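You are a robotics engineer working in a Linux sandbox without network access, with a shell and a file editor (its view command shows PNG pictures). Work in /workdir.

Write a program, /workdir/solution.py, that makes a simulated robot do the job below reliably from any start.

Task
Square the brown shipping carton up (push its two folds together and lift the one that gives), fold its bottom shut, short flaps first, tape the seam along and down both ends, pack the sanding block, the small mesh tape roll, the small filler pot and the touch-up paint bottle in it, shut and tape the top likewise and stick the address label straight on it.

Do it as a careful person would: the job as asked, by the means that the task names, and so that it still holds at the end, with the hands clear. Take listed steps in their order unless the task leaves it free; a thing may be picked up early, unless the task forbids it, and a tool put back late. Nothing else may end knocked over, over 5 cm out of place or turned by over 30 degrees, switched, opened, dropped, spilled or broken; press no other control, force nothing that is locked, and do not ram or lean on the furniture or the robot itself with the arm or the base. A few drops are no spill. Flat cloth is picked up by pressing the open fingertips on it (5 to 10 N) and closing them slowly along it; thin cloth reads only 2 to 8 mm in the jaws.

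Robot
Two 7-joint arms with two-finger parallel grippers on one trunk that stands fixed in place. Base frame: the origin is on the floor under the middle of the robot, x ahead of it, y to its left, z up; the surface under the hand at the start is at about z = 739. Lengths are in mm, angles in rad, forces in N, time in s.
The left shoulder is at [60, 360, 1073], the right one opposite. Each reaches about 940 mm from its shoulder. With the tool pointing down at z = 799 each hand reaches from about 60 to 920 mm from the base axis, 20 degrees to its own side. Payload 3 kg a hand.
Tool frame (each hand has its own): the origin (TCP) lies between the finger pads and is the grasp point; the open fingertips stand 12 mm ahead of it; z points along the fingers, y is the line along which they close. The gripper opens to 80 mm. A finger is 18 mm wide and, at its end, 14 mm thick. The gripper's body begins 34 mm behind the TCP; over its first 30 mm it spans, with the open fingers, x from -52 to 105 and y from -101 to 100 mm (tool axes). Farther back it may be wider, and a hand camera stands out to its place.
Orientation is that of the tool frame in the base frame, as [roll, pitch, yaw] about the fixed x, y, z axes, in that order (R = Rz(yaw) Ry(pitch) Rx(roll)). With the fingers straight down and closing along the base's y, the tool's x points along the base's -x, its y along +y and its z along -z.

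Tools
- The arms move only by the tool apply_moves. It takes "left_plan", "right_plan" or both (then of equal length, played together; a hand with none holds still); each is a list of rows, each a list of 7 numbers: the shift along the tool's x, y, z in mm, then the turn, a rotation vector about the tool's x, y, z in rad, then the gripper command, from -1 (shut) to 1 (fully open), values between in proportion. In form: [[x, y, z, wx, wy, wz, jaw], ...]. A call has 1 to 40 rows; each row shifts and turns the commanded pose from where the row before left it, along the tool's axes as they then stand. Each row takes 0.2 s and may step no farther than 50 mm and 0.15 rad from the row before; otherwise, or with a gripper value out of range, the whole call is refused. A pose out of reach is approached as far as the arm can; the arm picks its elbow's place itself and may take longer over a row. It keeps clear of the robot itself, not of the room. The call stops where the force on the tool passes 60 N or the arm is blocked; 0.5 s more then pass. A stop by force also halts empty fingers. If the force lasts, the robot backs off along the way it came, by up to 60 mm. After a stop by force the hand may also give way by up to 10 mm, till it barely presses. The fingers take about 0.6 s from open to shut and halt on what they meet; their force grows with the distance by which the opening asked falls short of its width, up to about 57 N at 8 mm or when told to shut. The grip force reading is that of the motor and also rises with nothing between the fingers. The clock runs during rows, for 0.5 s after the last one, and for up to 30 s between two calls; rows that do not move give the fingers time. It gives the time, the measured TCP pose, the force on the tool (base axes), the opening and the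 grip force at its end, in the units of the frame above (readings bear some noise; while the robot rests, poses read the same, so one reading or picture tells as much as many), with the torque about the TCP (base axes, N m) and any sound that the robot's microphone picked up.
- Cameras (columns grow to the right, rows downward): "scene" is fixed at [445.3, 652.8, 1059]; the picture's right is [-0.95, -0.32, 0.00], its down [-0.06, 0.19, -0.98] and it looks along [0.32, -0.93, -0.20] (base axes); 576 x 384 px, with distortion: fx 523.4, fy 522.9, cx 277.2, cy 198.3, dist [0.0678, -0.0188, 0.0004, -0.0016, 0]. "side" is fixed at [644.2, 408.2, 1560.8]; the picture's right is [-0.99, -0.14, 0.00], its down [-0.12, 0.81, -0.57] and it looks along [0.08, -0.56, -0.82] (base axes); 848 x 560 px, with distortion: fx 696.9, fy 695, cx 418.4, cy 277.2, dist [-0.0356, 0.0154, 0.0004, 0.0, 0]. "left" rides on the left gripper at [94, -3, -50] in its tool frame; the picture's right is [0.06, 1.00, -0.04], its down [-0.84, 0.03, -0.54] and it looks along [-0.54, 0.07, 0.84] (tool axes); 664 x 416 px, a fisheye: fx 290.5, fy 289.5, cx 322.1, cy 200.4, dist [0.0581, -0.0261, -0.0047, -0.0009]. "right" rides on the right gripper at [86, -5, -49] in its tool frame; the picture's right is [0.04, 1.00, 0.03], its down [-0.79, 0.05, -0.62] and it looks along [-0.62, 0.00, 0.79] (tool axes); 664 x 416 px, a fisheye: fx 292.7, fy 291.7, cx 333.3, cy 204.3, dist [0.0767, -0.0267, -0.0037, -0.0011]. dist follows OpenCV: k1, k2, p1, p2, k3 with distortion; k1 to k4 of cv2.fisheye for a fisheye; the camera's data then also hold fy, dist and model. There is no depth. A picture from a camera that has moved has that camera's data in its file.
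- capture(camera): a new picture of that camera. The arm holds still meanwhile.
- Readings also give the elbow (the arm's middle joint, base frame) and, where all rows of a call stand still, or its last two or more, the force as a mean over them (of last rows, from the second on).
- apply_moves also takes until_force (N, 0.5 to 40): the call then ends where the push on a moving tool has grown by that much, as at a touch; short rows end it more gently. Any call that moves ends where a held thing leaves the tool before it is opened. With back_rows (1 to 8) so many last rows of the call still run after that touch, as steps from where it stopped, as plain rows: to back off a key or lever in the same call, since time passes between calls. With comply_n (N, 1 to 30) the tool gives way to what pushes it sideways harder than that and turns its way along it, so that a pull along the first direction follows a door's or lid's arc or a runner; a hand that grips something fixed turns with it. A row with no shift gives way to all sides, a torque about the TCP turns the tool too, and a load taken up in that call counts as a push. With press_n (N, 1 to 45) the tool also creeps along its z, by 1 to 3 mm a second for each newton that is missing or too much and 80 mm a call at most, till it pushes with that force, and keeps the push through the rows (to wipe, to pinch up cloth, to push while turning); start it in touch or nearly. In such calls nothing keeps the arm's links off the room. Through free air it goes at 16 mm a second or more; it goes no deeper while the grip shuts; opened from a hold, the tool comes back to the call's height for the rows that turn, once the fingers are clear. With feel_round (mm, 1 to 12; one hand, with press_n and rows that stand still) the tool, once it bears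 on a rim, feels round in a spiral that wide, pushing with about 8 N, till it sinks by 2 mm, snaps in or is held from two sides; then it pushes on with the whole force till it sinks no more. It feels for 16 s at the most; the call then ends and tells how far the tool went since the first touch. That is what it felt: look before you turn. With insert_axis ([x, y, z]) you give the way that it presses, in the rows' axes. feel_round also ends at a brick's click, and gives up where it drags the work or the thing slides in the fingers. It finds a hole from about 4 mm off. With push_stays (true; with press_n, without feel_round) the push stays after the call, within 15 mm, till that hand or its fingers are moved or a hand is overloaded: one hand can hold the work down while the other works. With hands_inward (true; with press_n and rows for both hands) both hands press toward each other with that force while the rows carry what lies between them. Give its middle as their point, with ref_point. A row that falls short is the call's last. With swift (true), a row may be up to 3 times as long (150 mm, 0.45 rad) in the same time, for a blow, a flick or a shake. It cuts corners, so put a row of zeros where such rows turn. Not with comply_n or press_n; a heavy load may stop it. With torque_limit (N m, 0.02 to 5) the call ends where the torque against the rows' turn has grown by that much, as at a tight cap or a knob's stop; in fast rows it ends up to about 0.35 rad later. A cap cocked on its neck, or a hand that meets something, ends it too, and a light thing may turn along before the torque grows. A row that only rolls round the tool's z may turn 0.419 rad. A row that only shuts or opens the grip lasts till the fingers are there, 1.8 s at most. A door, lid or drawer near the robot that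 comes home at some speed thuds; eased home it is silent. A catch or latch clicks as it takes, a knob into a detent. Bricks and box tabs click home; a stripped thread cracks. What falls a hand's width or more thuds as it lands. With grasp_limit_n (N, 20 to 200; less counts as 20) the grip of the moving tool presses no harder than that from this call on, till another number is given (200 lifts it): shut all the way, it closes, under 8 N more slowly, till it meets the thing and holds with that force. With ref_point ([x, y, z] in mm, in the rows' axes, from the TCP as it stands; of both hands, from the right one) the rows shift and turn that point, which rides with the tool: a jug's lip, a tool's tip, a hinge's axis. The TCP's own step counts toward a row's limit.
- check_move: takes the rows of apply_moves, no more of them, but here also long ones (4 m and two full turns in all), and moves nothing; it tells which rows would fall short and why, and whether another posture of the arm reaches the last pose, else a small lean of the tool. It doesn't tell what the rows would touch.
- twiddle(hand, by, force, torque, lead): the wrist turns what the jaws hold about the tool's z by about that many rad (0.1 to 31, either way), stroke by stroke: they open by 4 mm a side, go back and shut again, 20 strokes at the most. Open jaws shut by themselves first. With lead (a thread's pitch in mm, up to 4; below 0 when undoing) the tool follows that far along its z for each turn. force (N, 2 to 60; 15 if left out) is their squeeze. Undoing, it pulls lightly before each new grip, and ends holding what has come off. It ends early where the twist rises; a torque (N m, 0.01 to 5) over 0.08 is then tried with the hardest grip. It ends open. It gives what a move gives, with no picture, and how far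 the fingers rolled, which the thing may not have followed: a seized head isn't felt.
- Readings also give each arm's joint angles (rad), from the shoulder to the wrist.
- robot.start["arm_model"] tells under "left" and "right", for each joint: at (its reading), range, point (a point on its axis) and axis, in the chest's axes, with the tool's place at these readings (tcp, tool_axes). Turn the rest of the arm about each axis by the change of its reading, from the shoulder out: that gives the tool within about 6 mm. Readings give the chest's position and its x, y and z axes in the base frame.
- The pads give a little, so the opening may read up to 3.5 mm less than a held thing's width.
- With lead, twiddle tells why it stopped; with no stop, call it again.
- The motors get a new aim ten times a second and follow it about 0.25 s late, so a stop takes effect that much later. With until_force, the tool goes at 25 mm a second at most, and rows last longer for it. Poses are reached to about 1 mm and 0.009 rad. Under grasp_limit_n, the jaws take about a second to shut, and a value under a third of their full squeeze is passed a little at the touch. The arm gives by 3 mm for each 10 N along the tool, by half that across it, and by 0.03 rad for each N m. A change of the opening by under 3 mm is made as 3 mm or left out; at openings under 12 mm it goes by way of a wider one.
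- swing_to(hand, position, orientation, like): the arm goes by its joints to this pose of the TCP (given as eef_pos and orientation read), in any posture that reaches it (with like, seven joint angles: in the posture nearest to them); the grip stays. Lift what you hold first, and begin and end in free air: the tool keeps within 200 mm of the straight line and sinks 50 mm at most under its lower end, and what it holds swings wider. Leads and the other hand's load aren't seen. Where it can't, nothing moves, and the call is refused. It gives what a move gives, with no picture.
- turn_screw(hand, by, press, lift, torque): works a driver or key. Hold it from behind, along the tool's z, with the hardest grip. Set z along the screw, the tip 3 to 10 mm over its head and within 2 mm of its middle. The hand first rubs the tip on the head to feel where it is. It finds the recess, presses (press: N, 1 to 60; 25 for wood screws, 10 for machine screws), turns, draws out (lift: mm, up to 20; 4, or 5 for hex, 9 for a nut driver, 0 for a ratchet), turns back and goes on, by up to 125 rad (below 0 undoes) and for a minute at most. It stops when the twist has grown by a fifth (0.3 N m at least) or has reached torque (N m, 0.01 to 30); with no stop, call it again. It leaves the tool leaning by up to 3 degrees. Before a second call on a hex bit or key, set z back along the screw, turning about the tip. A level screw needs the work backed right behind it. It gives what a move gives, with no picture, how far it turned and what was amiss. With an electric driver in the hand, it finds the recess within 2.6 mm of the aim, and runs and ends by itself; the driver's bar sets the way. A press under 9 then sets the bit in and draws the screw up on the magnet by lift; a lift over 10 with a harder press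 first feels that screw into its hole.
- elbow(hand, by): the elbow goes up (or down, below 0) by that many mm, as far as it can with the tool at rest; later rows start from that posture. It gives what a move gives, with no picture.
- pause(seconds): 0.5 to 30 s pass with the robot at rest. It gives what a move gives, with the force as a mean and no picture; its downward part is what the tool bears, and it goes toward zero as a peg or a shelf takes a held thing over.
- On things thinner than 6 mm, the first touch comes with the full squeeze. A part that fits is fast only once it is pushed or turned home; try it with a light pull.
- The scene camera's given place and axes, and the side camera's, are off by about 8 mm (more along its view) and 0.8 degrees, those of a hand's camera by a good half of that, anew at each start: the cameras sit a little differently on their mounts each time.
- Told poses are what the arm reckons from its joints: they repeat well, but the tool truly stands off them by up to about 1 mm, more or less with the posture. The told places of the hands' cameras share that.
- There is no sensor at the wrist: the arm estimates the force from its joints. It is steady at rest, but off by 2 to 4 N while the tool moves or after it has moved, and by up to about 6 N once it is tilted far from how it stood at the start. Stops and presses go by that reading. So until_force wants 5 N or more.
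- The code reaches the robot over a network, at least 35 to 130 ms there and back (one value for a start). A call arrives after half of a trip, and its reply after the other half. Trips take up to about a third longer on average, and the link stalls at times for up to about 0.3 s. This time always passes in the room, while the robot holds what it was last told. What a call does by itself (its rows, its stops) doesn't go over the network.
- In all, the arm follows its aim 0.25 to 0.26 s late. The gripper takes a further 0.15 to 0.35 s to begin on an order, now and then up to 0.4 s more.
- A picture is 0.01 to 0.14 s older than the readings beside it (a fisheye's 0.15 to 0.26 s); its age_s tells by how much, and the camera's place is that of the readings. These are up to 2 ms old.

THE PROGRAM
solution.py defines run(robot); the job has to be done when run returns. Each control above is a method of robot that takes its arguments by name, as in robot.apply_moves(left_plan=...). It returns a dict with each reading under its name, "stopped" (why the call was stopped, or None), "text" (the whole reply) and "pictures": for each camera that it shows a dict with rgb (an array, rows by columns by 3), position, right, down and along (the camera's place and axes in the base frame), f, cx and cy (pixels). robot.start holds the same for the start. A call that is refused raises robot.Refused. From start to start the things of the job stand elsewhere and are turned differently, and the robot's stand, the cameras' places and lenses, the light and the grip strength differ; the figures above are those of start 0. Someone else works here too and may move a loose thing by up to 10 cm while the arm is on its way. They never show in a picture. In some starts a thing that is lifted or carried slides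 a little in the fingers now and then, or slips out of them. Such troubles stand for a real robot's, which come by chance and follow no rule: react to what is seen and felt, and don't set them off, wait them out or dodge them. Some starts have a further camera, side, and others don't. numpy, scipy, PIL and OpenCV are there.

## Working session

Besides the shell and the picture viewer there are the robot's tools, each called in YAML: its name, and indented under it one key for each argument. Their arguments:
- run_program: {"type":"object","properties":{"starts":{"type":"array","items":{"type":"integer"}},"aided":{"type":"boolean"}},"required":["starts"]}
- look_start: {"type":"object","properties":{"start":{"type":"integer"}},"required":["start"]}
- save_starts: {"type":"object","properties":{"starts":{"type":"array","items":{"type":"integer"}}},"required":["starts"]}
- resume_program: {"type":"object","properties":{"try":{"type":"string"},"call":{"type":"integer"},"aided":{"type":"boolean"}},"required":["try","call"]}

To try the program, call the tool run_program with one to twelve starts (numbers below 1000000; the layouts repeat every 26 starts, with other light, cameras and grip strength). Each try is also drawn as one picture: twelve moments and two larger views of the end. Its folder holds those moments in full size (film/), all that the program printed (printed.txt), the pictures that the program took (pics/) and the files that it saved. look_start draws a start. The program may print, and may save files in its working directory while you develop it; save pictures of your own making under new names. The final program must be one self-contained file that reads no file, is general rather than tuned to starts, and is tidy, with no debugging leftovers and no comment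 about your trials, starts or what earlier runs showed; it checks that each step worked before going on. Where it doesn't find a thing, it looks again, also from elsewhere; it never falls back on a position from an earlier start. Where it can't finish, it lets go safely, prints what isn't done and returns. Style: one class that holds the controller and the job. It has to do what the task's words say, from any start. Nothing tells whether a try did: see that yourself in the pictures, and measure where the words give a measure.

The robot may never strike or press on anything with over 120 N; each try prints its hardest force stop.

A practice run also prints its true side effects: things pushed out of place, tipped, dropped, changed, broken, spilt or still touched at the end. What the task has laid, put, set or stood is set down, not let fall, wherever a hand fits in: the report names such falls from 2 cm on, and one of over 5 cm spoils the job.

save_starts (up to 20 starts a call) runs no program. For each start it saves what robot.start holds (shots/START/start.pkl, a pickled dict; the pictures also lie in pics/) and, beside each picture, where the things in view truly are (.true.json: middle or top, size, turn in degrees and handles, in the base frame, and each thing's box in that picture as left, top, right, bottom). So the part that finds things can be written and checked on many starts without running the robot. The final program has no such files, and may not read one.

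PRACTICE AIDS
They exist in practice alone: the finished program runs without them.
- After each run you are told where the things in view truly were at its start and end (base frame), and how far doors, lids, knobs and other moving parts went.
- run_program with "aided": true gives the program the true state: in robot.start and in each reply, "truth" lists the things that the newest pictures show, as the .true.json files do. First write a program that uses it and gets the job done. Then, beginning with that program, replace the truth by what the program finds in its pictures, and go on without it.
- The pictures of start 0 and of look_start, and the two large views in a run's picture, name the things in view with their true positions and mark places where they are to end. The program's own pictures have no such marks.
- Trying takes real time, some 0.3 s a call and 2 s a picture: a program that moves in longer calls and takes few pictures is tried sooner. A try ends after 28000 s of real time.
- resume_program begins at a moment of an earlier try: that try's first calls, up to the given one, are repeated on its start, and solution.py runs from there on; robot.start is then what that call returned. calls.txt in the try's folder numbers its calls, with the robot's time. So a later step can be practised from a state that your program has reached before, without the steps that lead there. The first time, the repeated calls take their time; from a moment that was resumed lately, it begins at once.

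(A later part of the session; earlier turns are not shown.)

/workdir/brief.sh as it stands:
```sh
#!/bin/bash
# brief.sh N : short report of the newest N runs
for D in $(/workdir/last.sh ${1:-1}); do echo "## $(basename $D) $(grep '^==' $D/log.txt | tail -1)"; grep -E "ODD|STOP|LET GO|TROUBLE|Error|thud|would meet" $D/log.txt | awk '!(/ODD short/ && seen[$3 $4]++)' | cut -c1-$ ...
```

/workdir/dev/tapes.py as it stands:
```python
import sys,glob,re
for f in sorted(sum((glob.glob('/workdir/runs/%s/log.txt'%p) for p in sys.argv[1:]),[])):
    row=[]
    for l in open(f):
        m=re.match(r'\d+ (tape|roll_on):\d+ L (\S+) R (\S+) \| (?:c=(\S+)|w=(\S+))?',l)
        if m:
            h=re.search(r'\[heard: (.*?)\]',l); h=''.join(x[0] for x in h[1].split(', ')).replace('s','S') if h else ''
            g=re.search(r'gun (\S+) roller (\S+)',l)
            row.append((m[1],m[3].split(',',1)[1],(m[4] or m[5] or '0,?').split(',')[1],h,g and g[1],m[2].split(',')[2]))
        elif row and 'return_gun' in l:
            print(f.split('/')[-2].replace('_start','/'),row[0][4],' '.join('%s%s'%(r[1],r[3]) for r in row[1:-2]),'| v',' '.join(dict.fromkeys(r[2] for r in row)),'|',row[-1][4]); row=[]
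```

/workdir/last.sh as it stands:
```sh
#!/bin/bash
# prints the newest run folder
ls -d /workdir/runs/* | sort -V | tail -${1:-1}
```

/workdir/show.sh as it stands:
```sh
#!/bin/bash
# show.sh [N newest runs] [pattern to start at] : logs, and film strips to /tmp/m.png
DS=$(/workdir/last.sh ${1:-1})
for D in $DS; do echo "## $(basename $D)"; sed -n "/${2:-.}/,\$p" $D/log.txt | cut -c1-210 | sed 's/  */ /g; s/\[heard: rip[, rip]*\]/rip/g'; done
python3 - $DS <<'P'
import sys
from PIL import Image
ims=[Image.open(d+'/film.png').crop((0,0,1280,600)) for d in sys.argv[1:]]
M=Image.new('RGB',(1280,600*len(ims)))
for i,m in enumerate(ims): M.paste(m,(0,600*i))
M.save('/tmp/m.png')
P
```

run_program:
  starts: [67,78,79,81,82,84]
  aided: true

```text
start 67: the program ran to its end; ended at 687 s after 563 calls; force stops 0; side effects: none; picture: runs/083_start67/film.png
truly, at the start (base frame, mm): brown shipping carton middle [713.0, -132.0, 734.0], turned -88.0 degrees; sanding block middle [763.0, 139.0, 752.0], turned -161.0 degrees; brown shipping carton inside top [668.0, -133.0, 820.0], turned -88.0 degrees; small mesh tape roll middle [662.0, 103.0, 761.0], turned -168.0 degrees; small filler pot middle [672.0, 234.0, 763.0], turned -132.0 degrees; touch-up paint bottle middle [737.0, 251.0, 769.0], turned -47.0 degrees; address label middle [948.0, -317.0, 807.0], turned -85.0 degrees; brown shipping carton back bottom flap middle [624.0, -304.0, 744.0], turned to 0.0 degrees (shut 90.0, open 0.0); brown shipping carton right bottom flap middle [629.0, -339.0, 737.0], turned to -0.0 degrees (shut 90.0, open 0.0); brown shipping carton back wall middle [718.0, -301.0, 744.0], turned to 178.0 degrees (shut 90.0, open 0.0); brown shipping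 carton right wall middle [719.0, -337.0, 737.0], turned to 2.0 degrees (shut 90.0, open 0.0); touch-up goods board middle [710.0, 172.0, 738.0], turned 3.0 degrees; brown shipping carton front bottom flap middle [619.0, -135.0, 734.0], turned to 0.0 degrees (shut 90.0, open 0.0); brown shipping carton back top flap middle [812.0, -299.0, 744.0], turned to 0.0 degrees (shut 90.0, open 0.0); brown shipping carton right top flap middle [809.0, -334.0, 737.0], turned to -0.0 degrees (shut 90.0, open 0.0); brown shipping carton left bottom flap middle [622.0, -99.0, 741.0], turned to 0.0 degrees (shut 90.0, open 0.0)
truly, at the end (base frame, mm): brown shipping carton middle [661.0, -31.0, 784.0], turned -12.0 degrees; sanding block middle [651.0, -81.0, 804.0], turned -12.0 degrees; brown shipping carton inside top [644.0, -116.0, 740.0], turned -12.0 degrees; small mesh tape roll middle [579.0, -137.0, 762.0], turned 155.0 degrees; small filler pot middle [651.0, -83.0, 760.0], turned 8.0 degrees; touch-up paint bottle middle [664.0, -151.0, 769.0], turned -127.0 degrees; address label middle [636.0, -159.0, 837.0], turned -103.0 degrees; brown shipping carton back top flap middle [639.0, -159.0, 835.0], turned to 90.2 degrees (shut 90.0, open 0.0); brown shipping carton left top flap middle [569.0, -99.0, 831.0], turned to 90.0 degrees (shut 90.0, open 0.0); brown shipping carton front top flap middle [653.0, -73.0, 835.0], turned to 90.2 degrees (shut 90.0, open 0.0); brown shipping carton right top flap middle [723.0, -133.0, 831.0], turned to 90.0 degrees (shut 90.0, open 0.0); brown shipping carton back wall middle [630.0, -202.0, 784.0], turned to 91.5 degrees (shut 90.0, open 0.0); brown shipping carton left wall middle [526.0, -91.0, 784.0], turned to 88.5 degrees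 (shut 90.0, open 0.0); brown shipping carton left bottom flap middle [569.0, -99.0, 737.0], turned to 89.7 degrees (shut 90.0, open 0.0); brown shipping carton back bottom flap middle [639.0, -159.0, 734.0], turned to 90.0 degrees (shut 90.0, open 0.0); brown shipping carton front bottom flap middle [653.0, -73.0, 734.0], turned to 90.0 degrees (shut 90.0, open 0.0)
truly, parts that move: brown shipping carton back bottom flap turns from 90 (shut) to 0 (open) degrees: 0 at the start, -0.1 to 90.3 on the way, 90 at the end; brown shipping carton right bottom flap turns from 90 (shut) to 0 (open) degrees: -0 at the start, -0 to 92.7 on the way, 89.7 at the end; brown shipping carton back wall turns from 90 (shut) to 0 (open) degrees: 178 at the start, 89.1 to 178 on the way, 91.5 at the end; brown shipping carton right wall turns from 90 (shut) to 0 (open) degrees: 2 at the start, 2 to 90.9 on the way, 88.6 at the end; brown shipping carton front bottom flap turns from 90 (shut) to 0 (open) degrees: 0 at the start, -4.3 to 90.3 on the way, 90 at the end; brown shipping carton back top flap turns from 90 (shut) to 0 (open) degrees: 0 at the start, -0.1 to 90.3 on the way, 90.2 at the end; brown shipping carton right top flap turns from 90 (shut) to 0 (open) degrees: -0 at the start, -0 to 91.3 on the way, 90 at the end; brown shipping carton left bottom flap turns from 90 (shut) to 0 (open) degrees: 0 at the start, 0 to 95.3 on the way, 89.7 at the end
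Trying again: the block is not where it was.
The label sits 1 mm from the middle of the flap, turned by 0.4 degrees.

start 78: the program ran to its end; ended at 717 s after 580 calls; force stops 0; side effects: none; picture: runs/083_start78/film.png
truly, at the start (base frame, mm): brown shipping carton middle [686.0, -156.0, 740.0], turned -117.0 degrees; sanding block middle [682.0, 44.0, 757.0], turned -106.0 degrees; brown shipping carton inside top [647.0, -136.0, 827.0], turned -117.0 degrees; small mesh tape roll middle [833.0, 99.0, 770.0], turned -2.0 degrees; small filler pot middle [702.0, 126.0, 771.0], turned -148.0 degrees; touch-up paint bottle middle [829.0, 26.0, 777.0], turned 100.0 degrees; address label middle [844.0, -407.0, 814.0], turned -101.0 degrees; brown shipping carton back wall middle [610.0, -308.0, 750.0], turned to 178.0 degrees (shut 90.0, open 0.0); brown shipping carton back bottom flap middle [526.0, -265.0, 750.0], turned to 0.0 degrees (shut 90.0, open 0.0); brown shipping carton right bottom flap middle [513.0, -298.0, 743.0], turned to -0.0 degrees (shut 90.0, open 0.0); brown shipping carton back top flap middle [693.0, -350.0, 750.0], turned to 0.0 degrees (shut 90.0, open 0.0); brown shipping carton front bottom flap middle [603.0, -114.0, 740.0], turned to 0.0 degrees (shut 90.0, open 0.0); brown shipping carton left bottom flap middle [622.0, -84.0, 747.0], turned to 0.0 degrees (shut 90.0, open 0.0); brown shipping carton left wall middle [702.0, -125.0, 747.0], turned to 2.0 degrees (shut 90.0, open 0.0); brown shipping carton front top flap middle [770.0, -199.0, 740.0], turned to 0.0 degrees (shut 90.0, open 0.0); brown shipping carton left top flap middle [783.0, -165.0, 747.0], turned to 0.0 degrees (shut 90.0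, open 0.0)
truly, at the end (base frame, mm): brown shipping carton middle [637.0, -67.0, 791.0], turned -12.0 degrees; sanding block middle [625.0, -119.0, 812.0], turned -10.0 degrees; brown shipping carton inside top [620.0, -152.0, 746.0], turned -12.0 degrees; small mesh tape roll middle [557.0, -176.0, 771.0], turned -45.0 degrees; small filler pot middle [628.0, -121.0, 769.0], turned -8.0 degrees; touch-up paint bottle middle [642.0, -187.0, 776.0], turned 69.0 degrees; address label middle [615.0, -196.0, 843.0], turned -101.0 degrees; brown shipping carton back top flap middle [617.0, -196.0, 841.0], turned to 90.2 degrees (shut 90.0, open 0.0); brown shipping carton left top flap middle [546.0, -135.0, 838.0], turned to 90.0 degrees (shut 90.0, open 0.0); brown shipping carton front top flap middle [628.0, -109.0, 841.0], turned to 90.2 degrees (shut 90.0, open 0.0); brown shipping carton back wall middle [609.0, -238.0, 791.0], turned to 92.3 degrees (shut 90.0, open 0.0); brown shipping carton left wall middle [503.0, -128.0, 791.0], turned to 87.7 degrees (shut 90.0, open 0.0); brown shipping carton left bottom flap middle [546.0, -135.0, 744.0], turned to 89.7 degrees (shut 90.0, open 0.0); brown shipping carton back bottom flap middle [617.0, -196.0, 740.0], turned to 90.0 degrees (shut 90.0, open 0.0); brown shipping carton right wall middle [742.0, -177.0, 791.0], turned to 87.7 degrees (shut 90.0, open 0.0); brown shipping carton front bottom flap middle [628.0, -109.0, 740.0], turned to 90.0 degrees (shut 90.0, open 0.0)
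truly, parts that move: brown shipping carton back wall turns from 90 (shut) to 0 (open) degrees: 178 at the start, 88.9 to 178 on the way, 92.3 at the end; brown shipping carton back bottom flap turns from 90 (shut) to 0 (open) degrees: 0 at the start, 0 to 90.3 on the way, 90 at the end; brown shipping carton right bottom flap turns from 90 (shut) to 0 (open) degrees: -0 at the start, -0 to 92.5 on the way, 89.7 at the end; brown shipping carton back top flap turns from 90 (shut) to 0 (open) degrees: 0 at the start, -0.1 to 90.3 on the way, 90.2 at the end; brown shipping carton front bottom flap turns from 90 (shut) to 0 (open) degrees: 0 at the start, -3.9 to 90.3 on the way, 90 at the end; brown shipping carton left bottom flap turns from 90 (shut) to 0 (open) degrees: 0 at the start, 0 to 96.2 on the way, 89.7 at the end; brown shipping carton left wall turns from 90 (shut) to 0 (open) degrees: 2 at the start, 2 to 91.1 on the way, 87.7 at the end; brown shipping carton front top flap turns from 90 (shut) to 0 (open) degrees: 0 at the start, 0 to 90.3 on the way, 90.2 at the end
The label sits 1 mm from the middle of the flap, turned by 0.0 degrees.

start 79: the program ran to its end; ended at 754 s after 549 calls; force stops 0; side effects: none; picture: runs/083_start79/film.png
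truly, at the start (base frame, mm): brown shipping carton middle [629.0, -192.0, 736.0], turned -102.0 degrees; sanding block middle [679.0, 27.0, 753.0], turned 90.0 degrees; brown shipping carton inside top [586.0, -183.0, 822.0], turned -102.0 degrees; small mesh tape roll middle [676.0, 120.0, 764.0], turned 81.0 degrees; small filler pot middle [846.0, 81.0, 768.0], turned 75.0 degrees; touch-up paint bottle middle [813.0, 13.0, 774.0], turned -70.0 degrees; address label middle [820.0, -469.0, 809.0], turned -102.0 degrees; brown shipping carton back wall middle [594.0, -359.0, 745.0], turned to 178.0 degrees (shut 90.0, open 0.0); brown shipping carton back bottom flap middle [503.0, -339.0, 745.0], turned to 0.0 degrees (shut 90.0, open 0.0); brown shipping carton right bottom flap middle [499.0, -374.0, 739.0], turned to -0.0 degrees (shut 90.0, open 0.0); brown shipping carton back top flap middle [686.0, -378.0, 745.0], turned to 0.0 degrees (shut 90.0, open 0.0); brown shipping carton front bottom flap middle [538.0, -173.0, 736.0], turned to 0.0 degrees (shut 90.0, open 0.0); brown shipping carton left wall middle [637.0, -158.0, 743.0], turned to 2.0 degrees (shut 90.0, open 0.0); brown shipping carton left bottom flap middle [549.0, -139.0, 743.0], turned to 0.0 degrees (shut 90.0, open 0.0); brown shipping carton front top flap middle [721.0, -212.0, 736.0], turned to 0.0 degrees (shut 90.0, open 0.0); brown shipping carton left top flap middle [725.0, -176.0, 743.0], turned to 0.0 degrees (shut 90.0, open 0.0)
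truly, at the end (base frame, mm): brown shipping carton middle [630.0, -85.0, 786.0], turned -11.0 degrees; sanding block middle [621.0, -135.0, 809.0], turned 169.0 degrees; brown shipping carton inside top [614.0, -170.0, 742.0], turned -11.0 degrees; small mesh tape roll middle [564.0, -194.0, 765.0], turned 40.0 degrees; small filler pot middle [621.0, -138.0, 765.0], turned -154.0 degrees; touch-up paint bottle middle [632.0, -207.0, 773.0], turned -108.0 degrees; address label middle [610.0, -212.0, 839.0], turned -101.0 degrees; brown shipping carton back top flap middle [610.0, -214.0, 837.0], turned to 90.2 degrees (shut 90.0, open 0.0); brown shipping carton left top flap middle [539.0, -155.0, 833.0], turned to 90.0 degrees (shut 90.0, open 0.0); brown shipping carton front top flap middle [622.0, -128.0, 837.0], turned to 90.2 degrees (shut 90.0, open 0.0); brown shipping carton back wall middle [602.0, -256.0, 786.0], turned to 91.5 degrees (shut 90.0, open 0.0); brown shipping carton left wall middle [496.0, -148.0, 786.0], turned to 88.5 degrees (shut 90.0, open 0.0); brown shipping carton left bottom flap middle [539.0, -155.0, 739.0], turned to 89.7 degrees (shut 90.0, open 0.0); brown shipping carton back bottom flap middle [610.0, -214.0, 736.0], turned to 90.0 degrees (shut 90.0, open 0.0); brown shipping carton front bottom flap middle [622.0, -128.0, 736.0], turned to 90.0 degrees (shut 90.0, open 0.0); touch-up goods board middle [759.0, 66.0, 740.0], turned -95.0 degrees
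truly, parts that move: brown shipping carton back wall turns from 90 (shut) to 0 (open) degrees: 178 at the start, 89.6 to 178 on the way, 91.5 at the end; brown shipping carton back bottom flap turns from 90 (shut) to 0 (open) degrees: 0 at the start, -0.3 to 90.3 on the way, 90 at the end; brown shipping carton right bottom flap turns from 90 (shut) to 0 (open) degrees: -0 at the start, -0 to 92.8 on the way, 89.7 at the end; brown shipping carton back top flap turns from 90 (shut) to 0 (open) degrees: 0 at the start, 0 to 90.3 on the way, 90.2 at the end; brown shipping carton front bottom flap turns from 90 (shut) to 0 (open) degrees: 0 at the start, -3.6 to 90.4 on the way, 90 at the end; brown shipping carton left wall turns from 90 (shut) to 0 (open) degrees: 2 at the start, 2 to 90.4 on the way, 88.5 at the end; brown shipping carton left bottom flap turns from 90 (shut) to 0 (open) degrees: 0 at the start, 0 to 99.1 on the way, 89.7 at the end; brown shipping carton front top flap turns from 90 (shut) to 0 (open) degrees: 0 at the start, -0.2 to 90.3 on the way, 90.2 at the end
The label sits 4 mm from the middle of the flap, turned by 0.9 degrees.

start 81: the program ran to its end; ended at 735 s after 593 calls; force stops 0; side effects: none; picture: runs/083_start81/film.png
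truly, at the start (base frame, mm): brown shipping carton middle [718.0, 0.0, 747.0], turned -106.0 degrees; sanding block middle [834.0, 336.0, 764.0], turned 117.0 degrees; brown shipping carton inside top [675.0, 12.0, 834.0], turned -106.0 degrees; small mesh tape roll middle [851.0, 246.0, 773.0], turned 169.0 degrees; small filler pot middle [743.0, 225.0, 779.0], turned -99.0 degrees; touch-up paint bottle middle [709.0, 293.0, 782.0], turned 180.0 degrees; address label middle [893.0, -265.0, 821.0], turned -109.0 degrees; brown shipping carton back bottom flap middle [581.0, -137.0, 757.0], turned to 0.0 degrees (shut 90.0, open 0.0); brown shipping carton right bottom flap middle [575.0, -172.0, 750.0], turned to -0.0 degrees (shut 90.0, open 0.0); brown shipping carton back wall middle [671.0, -163.0, 757.0], turned to 178.0 degrees (shut 90.0, open 0.0); brown shipping carton right wall middle [661.0, -197.0, 750.0], turned to 2.0 degrees (shut 90.0, open 0.0); brown shipping carton front bottom flap middle [628.0, 26.0, 747.0], turned to 0.0 degrees (shut 90.0, open 0.0); touch-up goods board middle [795.0, 286.0, 751.0], turned 109.0 degrees; brown shipping carton right top flap middle [748.0, -222.0, 750.0], turned to -0.0 degrees (shut 90.0, open 0.0); brown shipping carton back top flap middle [761.0, -189.0, 757.0], turned to 0.0 degrees (shut 90.0, open 0.0); brown shipping carton left bottom flap middle [641.0, 59.0, 754.0], turned to 0.0 degrees (shut 90.0, open 0.0)
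truly, at the end (base frame, mm): brown shipping carton middle [641.0, 38.0, 798.0], turned -11.0 degrees; sanding block middle [632.0, -12.0, 821.0], turned 169.0 degrees; brown shipping carton inside top [624.0, -47.0, 753.0], turned -11.0 degrees; small mesh tape roll middle [567.0, -67.0, 775.0], turned 125.0 degrees; small filler pot middle [628.0, -13.0, 777.0], turned 45.0 degrees; touch-up paint bottle middle [644.0, -84.0, 782.0], turned 140.0 degrees; address label middle [620.0, -91.0, 850.0], turned -101.0 degrees; brown shipping carton back top flap middle [622.0, -91.0, 848.0], turned to 90.2 degrees (shut 90.0, open 0.0); brown shipping carton left top flap middle [550.0, -30.0, 845.0], turned to 90.0 degrees (shut 90.0, open 0.0); brown shipping carton front top flap middle [632.0, -4.0, 848.0], turned to 90.2 degrees (shut 90.0, open 0.0); brown shipping carton right top flap middle [704.0, -64.0, 845.0], turned to 90.0 degrees (shut 90.0, open 0.0); brown shipping carton back wall middle [613.0, -133.0, 798.0], turned to 92.3 degrees (shut 90.0, open 0.0); brown shipping carton left wall middle [508.0, -24.0, 798.0], turned to 87.7 degrees (shut 90.0, open 0.0); brown shipping carton left bottom flap middle [550.0, -30.0, 751.0], turned to 89.7 degrees (shut 90.0, open 0.0); brown shipping carton back bottom flap middle [622.0, -91.0, 747.0], turned to 90.0 degrees (shut 90.0, open 0.0); brown shipping carton right wall middle [747.0, -71.0, 798.0], turned to 87.7 degrees (shut 90.0, open 0.0)
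truly, parts that move: brown shipping carton back bottom flap turns from 90 (shut) to 0 (open) degrees: 0 at the start, -0.1 to 90.3 on the way, 90 at the end; brown shipping carton right bottom flap turns from 90 (shut) to 0 (open) degrees: -0 at the start, -0 to 92.9 on the way, 89.7 at the end; brown shipping carton back wall turns from 90 (shut) to 0 (open) degrees: 178 at the start, 90.1 to 178 on the way, 92.3 at the end; brown shipping carton right wall turns from 90 (shut) to 0 (open) degrees: 2 at the start, 2 to 89.9 on the way, 87.7 at the end; brown shipping carton front bottom flap turns from 90 (shut) to 0 (open) degrees: 0 at the start, -4 to 90.3 on the way, 90 at the end; brown shipping carton right top flap turns from 90 (shut) to 0 (open) degrees: -0 at the start, -0.1 to 91 on the way, 90 at the end; brown shipping carton back top flap turns from 90 (shut) to 0 (open) degrees: 0 at the start, 0 to 90.3 on the way, 90.2 at the end; brown shipping carton left bottom flap turns from 90 (shut) to 0 (open) degrees: 0 at the start, 0 to 96.6 on the way, 89.7 at the end
Trying again: stopped in row 4 (left hand): the held thing left the tool; the commanded pose is now the measured one.
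The label sits 1 mm from the middle of the flap, turned by 0.6 degrees.

start 82: the program ran to its end; ended at 660 s after 546 calls; force stops 0; side effects: none; picture: runs/083_start82/film.png
truly, at the start (base frame, mm): brown shipping carton middle [688.0, -111.0, 738.0], turned -109.0 degrees; sanding block middle [819.0, 141.0, 756.0], turned 97.0 degrees; brown shipping carton inside top [646.0, -96.0, 824.0], turned -109.0 degrees; small mesh tape roll middle [673.0, 207.0, 766.0], turned -27.0 degrees; small filler pot middle [644.0, 116.0, 769.0], turned -117.0 degrees; touch-up paint bottle middle [807.0, 59.0, 772.0], turned 8.0 degrees; address label middle [914.0, -329.0, 811.0], turned -90.0 degrees; brown shipping carton back bottom flap middle [545.0, -241.0, 748.0], turned to 0.0 degrees (shut 90.0, open 0.0); brown shipping carton right bottom flap middle [537.0, -276.0, 741.0], turned to -0.0 degrees (shut 90.0, open 0.0); brown shipping carton back wall middle [633.0, -271.0, 748.0], turned to 178.0 degrees (shut 90.0, open 0.0); brown shipping carton right wall middle [622.0, -305.0, 741.0], turned to 2.0 degrees (shut 90.0, open 0.0); brown shipping carton front bottom flap middle [600.0, -80.0, 738.0], turned to 0.0 degrees (shut 90.0, open 0.0); brown shipping carton left bottom flap middle [615.0, -48.0, 745.0], turned to 0.0 degrees (shut 90.0, open 0.0); brown shipping carton back top flap middle [722.0, -302.0, 748.0], turned to 0.0 degrees (shut 90.0, open 0.0); brown shipping carton right top flap middle [707.0, -334.0, 741.0], turned to -0.0 degrees (shut 90.0, open 0.0); brown shipping carton left wall middle [700.0, -77.0, 745.0], turned to 2.0 degrees (shut 90.0, open 0.0)
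truly, at the end (base frame, mm): brown shipping carton middle [666.0, -32.0, 788.0], turned -12.0 degrees; sanding block middle [656.0, -83.0, 810.0], turned 168.0 degrees; brown shipping carton inside top [649.0, -117.0, 744.0], turned -12.0 degrees; small filler pot middle [656.0, -83.0, 766.0], turned 22.0 degrees; touch-up paint bottle middle [670.0, -153.0, 771.0], turned -31.0 degrees; address label middle [646.0, -161.0, 841.0], turned -102.0 degrees; brown shipping carton back top flap middle [647.0, -161.0, 839.0], turned to 90.2 degrees (shut 90.0, open 0.0); brown shipping carton left top flap middle [576.0, -100.0, 835.0], turned to 90.0 degrees (shut 90.0, open 0.0); brown shipping carton front top flap middle [658.0, -74.0, 839.0], turned to 90.2 degrees (shut 90.0, open 0.0); brown shipping carton right top flap middle [729.0, -135.0, 835.0], turned to 90.0 degrees (shut 90.0, open 0.0); brown shipping carton back wall middle [638.0, -203.0, 788.0], turned to 92.3 degrees (shut 90.0, open 0.0); brown shipping carton left wall middle [533.0, -93.0, 788.0], turned to 87.7 degrees (shut 90.0, open 0.0); brown shipping carton left bottom flap middle [576.0, -100.0, 741.0], turned to 89.7 degrees (shut 90.0, open 0.0); brown shipping carton back bottom flap middle [647.0, -161.0, 738.0], turned to 90.0 degrees (shut 90.0, open 0.0); brown shipping carton right wall middle [772.0, -142.0, 788.0], turned to 87.7 degrees (shut 90.0, open 0.0); brown shipping carton front bottom flap middle [658.0, -74.0, 738.0], turned to 90.0 degrees (shut 90.0, open 0.0)
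truly, parts that move: brown shipping carton back bottom flap turns from 90 (shut) to 0 (open) degrees: 0 at the start, -0.2 to 90.3 on the way, 90 at the end; brown shipping carton right bottom flap turns from 90 (shut) to 0 (open) degrees: -0 at the start, -0 to 93.1 on the way, 89.7 at the end; brown shipping carton back wall turns from 90 (shut) to 0 (open) degrees: 178 at the start, 89.1 to 178 on the way, 92.3 at the end; brown shipping carton right wall turns from 90 (shut) to 0 (open) degrees: 2 at the start, 2 to 90.9 on the way, 87.7 at the end; brown shipping carton front bottom flap turns from 90 (shut) to 0 (open) degrees: 0 at the start, -4 to 90.3 on the way, 90 at the end; brown shipping carton left bottom flap turns from 90 (shut) to 0 (open) degrees: 0 at the start, 0 to 95.9 on the way, 89.7 at the end; brown shipping carton back top flap turns from 90 (shut) to 0 (open) degrees: 0 at the start, -0.1 to 90.3 on the way, 90.2 at the end; brown shipping carton right top flap turns from 90 (shut) to 0 (open) degrees: -0 at the start, -0 to 90.9 on the way, 90 at the end
The label sits 1 mm from the middle of the flap, turned by 0.2 degrees.

start 84: the program ran to its end; ended at 741 s after 565 calls; force stops 0; side effects: none; picture: runs/083_start84/film.png
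truly, at the start (base frame, mm): brown shipping carton middle [676.0, -104.0, 739.0], turned -101.0 degrees; sanding block middle [842.0, 218.0, 756.0], turned 83.0 degrees; brown shipping carton inside top [632.0, -95.0, 826.0], turned -101.0 degrees; small mesh tape roll middle [678.0, 199.0, 768.0], turned -121.0 degrees; small filler pot middle [697.0, 124.0, 771.0], turned 7.0 degrees; touch-up paint bottle middle [853.0, 130.0, 772.0], turned 34.0 degrees; address label middle [888.0, -326.0, 812.0], turned -108.0 degrees; brown shipping carton back bottom flap middle [552.0, -253.0, 749.0], turned to 0.0 degrees (shut 90.0, open 0.0); brown shipping carton right bottom flap middle [550.0, -288.0, 742.0], turned to -0.0 degrees (shut 90.0, open 0.0); brown shipping carton back wall middle [644.0, -271.0, 749.0], turned to 178.0 degrees (shut 90.0, open 0.0); brown shipping carton right wall middle [638.0, -305.0, 742.0], turned to 2.0 degrees (shut 90.0, open 0.0); brown shipping carton front bottom flap middle [584.0, -86.0, 739.0], turned to 0.0 degrees (shut 90.0, open 0.0); brown shipping carton left bottom flap middle [594.0, -52.0, 746.0], turned to 0.0 degrees (shut 90.0, open 0.0); touch-up goods board middle [777.0, 174.0, 743.0], turned 101.0 degrees; brown shipping carton left wall middle [683.0, -69.0, 746.0], turned to 2.0 degrees (shut 90.0, open 0.0); brown shipping carton back top flap middle [737.0, -288.0, 749.0], turned to 0.0 degrees (shut 90.0, open 0.0)
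truly, at the end (base frame, mm): brown shipping carton middle [656.0, -31.0, 790.0], turned -12.0 degrees; sanding block middle [646.0, -81.0, 811.0], turned 168.0 degrees; brown shipping carton inside top [638.0, -116.0, 745.0], turned -12.0 degrees; small mesh tape roll middle [576.0, -136.0, 769.0], turned -163.0 degrees; small filler pot middle [646.0, -83.0, 769.0], turned 145.0 degrees; touch-up paint bottle middle [658.0, -154.0, 772.0], turned -27.0 degrees; address label middle [632.0, -159.0, 842.0], turned -103.0 degrees; brown shipping carton back top flap middle [633.0, -159.0, 840.0], turned to 90.2 degrees (shut 90.0, open 0.0); brown shipping carton left top flap middle [563.0, -99.0, 836.0], turned to 90.0 degrees (shut 90.0, open 0.0); brown shipping carton front top flap middle [647.0, -73.0, 840.0], turned to 90.2 degrees (shut 90.0, open 0.0); brown shipping carton right top flap middle [717.0, -133.0, 836.0], turned to 90.0 degrees (shut 90.0, open 0.0); brown shipping carton back wall middle [624.0, -201.0, 790.0], turned to 91.2 degrees (shut 90.0, open 0.0); brown shipping carton left wall middle [521.0, -91.0, 790.0], turned to 88.8 degrees (shut 90.0, open 0.0); brown shipping carton left bottom flap middle [563.0, -99.0, 743.0], turned to 89.7 degrees (shut 90.0, open 0.0); brown shipping carton back bottom flap middle [633.0, -159.0, 739.0], turned to 90.0 degrees (shut 90.0, open 0.0); brown shipping carton right wall middle [759.0, -141.0, 790.0], turned to 88.8 degrees (shut 90.0, open 0.0)
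truly, parts that move: brown shipping carton back bottom flap turns from 90 (shut) to 0 (open) degrees: 0 at the start, -0.3 to 90.3 on the way, 90 at the end; brown shipping carton right bottom flap turns from 90 (shut) to 0 (open) degrees: -0 at the start, -0 to 92.4 on the way, 89.7 at the end; brown shipping carton back wall turns from 90 (shut) to 0 (open) degrees: 178 at the start, 88.8 to 178 on the way, 91.2 at the end; brown shipping carton right wall turns from 90 (shut) to 0 (open) degrees: 2 at the start, 2 to 91.2 on the way, 88.8 at the end; brown shipping carton front bottom flap turns from 90 (shut) to 0 (open) degrees: 0 at the start, -4.4 to 90.3 on the way, 90 at the end; brown shipping carton left bottom flap turns from 90 (shut) to 0 (open) degrees: 0 at the start, 0 to 97 on the way, 89.7 at the end; brown shipping carton left wall turns from 90 (shut) to 0 (open) degrees: 2 at the start, 2 to 91.2 on the way, 88.8 at the end; brown shipping carton back top flap turns from 90 (shut) to 0 (open) degrees: 0 at the start, 0 to 90.3 on the way, 90.2 at the end
The label sits 2 mm from the middle of the flap, turned by 0.8 degrees.
```

```bash
cd /workdir && cp dev/job.py solution.py; ./brief.sh 6 150; python3 dev/tapes.py '083*'
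```

```text
## 083_start67 == label t=624
 ODD confirm block [ 59.6 -66.7 0.6] q0.04 
LET GO the block is not where it was
## 083_start78 == label t=648
## 083_start79 == label t=680
 ODD carton pick ('right',) c=4,-4,52 y0 th88 q0.66
 ODD leg -124 0.18 0.14 0.23
## 083_start81 == label t=656
332 STOP pick:990 L 0,0,0 R -1,0,0 | c=2,-6,52 y0 th88 pot -359,42,33 t0 4 (left hand): the held thing left the tool; the commanded p 
LET GO stopped in row 4 (left hand): the held thing left the tool; the commanded pose is now the measured one
## 083_start82 == label t=594
## 083_start84 == label t=663
083/67 -32,17,1 6,-3rr 1,4r 0,5 1,3 1,2rrrr -10,-6rr -10,-4r -2,-4S 1,-4 | v -1 -2 3 2 0 | -33,17,0
083/67 -32,17,1 5,-3rr 1,4r 1,3 1,4 1,1rrrr -10,-3rr -10,-2r -6,-4S 1,-3 | v 0 -2 2 3 | -33,17,0
083/78 -32,17,-1 8,-8rr 4,1rr 1,2 2,0 4,2rrr -6,-5rr -3,-7r -3,-7S 2,-6 | v -1 -2 4 3 1 | -33,17,0
083/78 -33,17,0 7,-7rr 3,1rr 0,2 1,1 2,-1rrrr -6,-7rr -5,-7r -4,-7S 1,-6 | v 0 -1 -4 -2 -3 3 | -33,18,0
083/79 -30,17,0 10,-5rr 5,3r 3,2 3,1 3,2rrrr -8,-4rr -6,-4r -3,-5S 4,-4 | v -4 -6 2 0 -1 -3 | -30,18,0
083/79 -32,17,0 10,-4rr 4,2r 4,3 5,3 4,3rrrr -7,-4rr -8,-4r -5,-4S 4,-5 | v -3 -4 -5 -2 0 -1 | -31,17,0
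083/81 -32,18,0 5,-5rrr 1,5rr 1,6 1,5 1,4rrr -10,-2rr -9,-1r -4,-4S 1,-4 | v 0 4 2 | -34,18,-1
083/81 -34,18,1 7,-4rr 3,6rr 1,6 1,5 2,2rrrr -12,-1rr -10,-2r -4,-5S 2,-2 | v 0 -3 -1 3 | -35,16,0
083/82 -33,18,1 4,-3rr 0,6rr 0,8 0,7 0,1rrr -13,0rr -11,0r -7,-3S 0,-4 | v 0 5 4 | -34,17,1
083/82 -33,18,1 4,-3rr 1,6rr -2,6 -1,5 1,1rrrr -13,-1rr -12,-2r -6,-3S 0,-2 | v 1 2 -2 4 | -34,16,1
083/84 -34,18,1 5,-6rr 2,8rr 2,9 2,8 1,3rrrr -10,-3rr -9,-3r -3,-2S 1,-6 | v -1 0 4 | -36,17,0
083/84 -33,18,-1 6,-7rr 2,4rr 1,5 2,4 1,1rrrr -10,-4rr -9,-3r -4,-5SrSrS 0,-6 | v 1 -1 2 4 | -34,16,-1
```

```bash
cd /workdir && cmp dev/job.py solution.py && wc -l solution.py
```

```text
1090 solution.py
```

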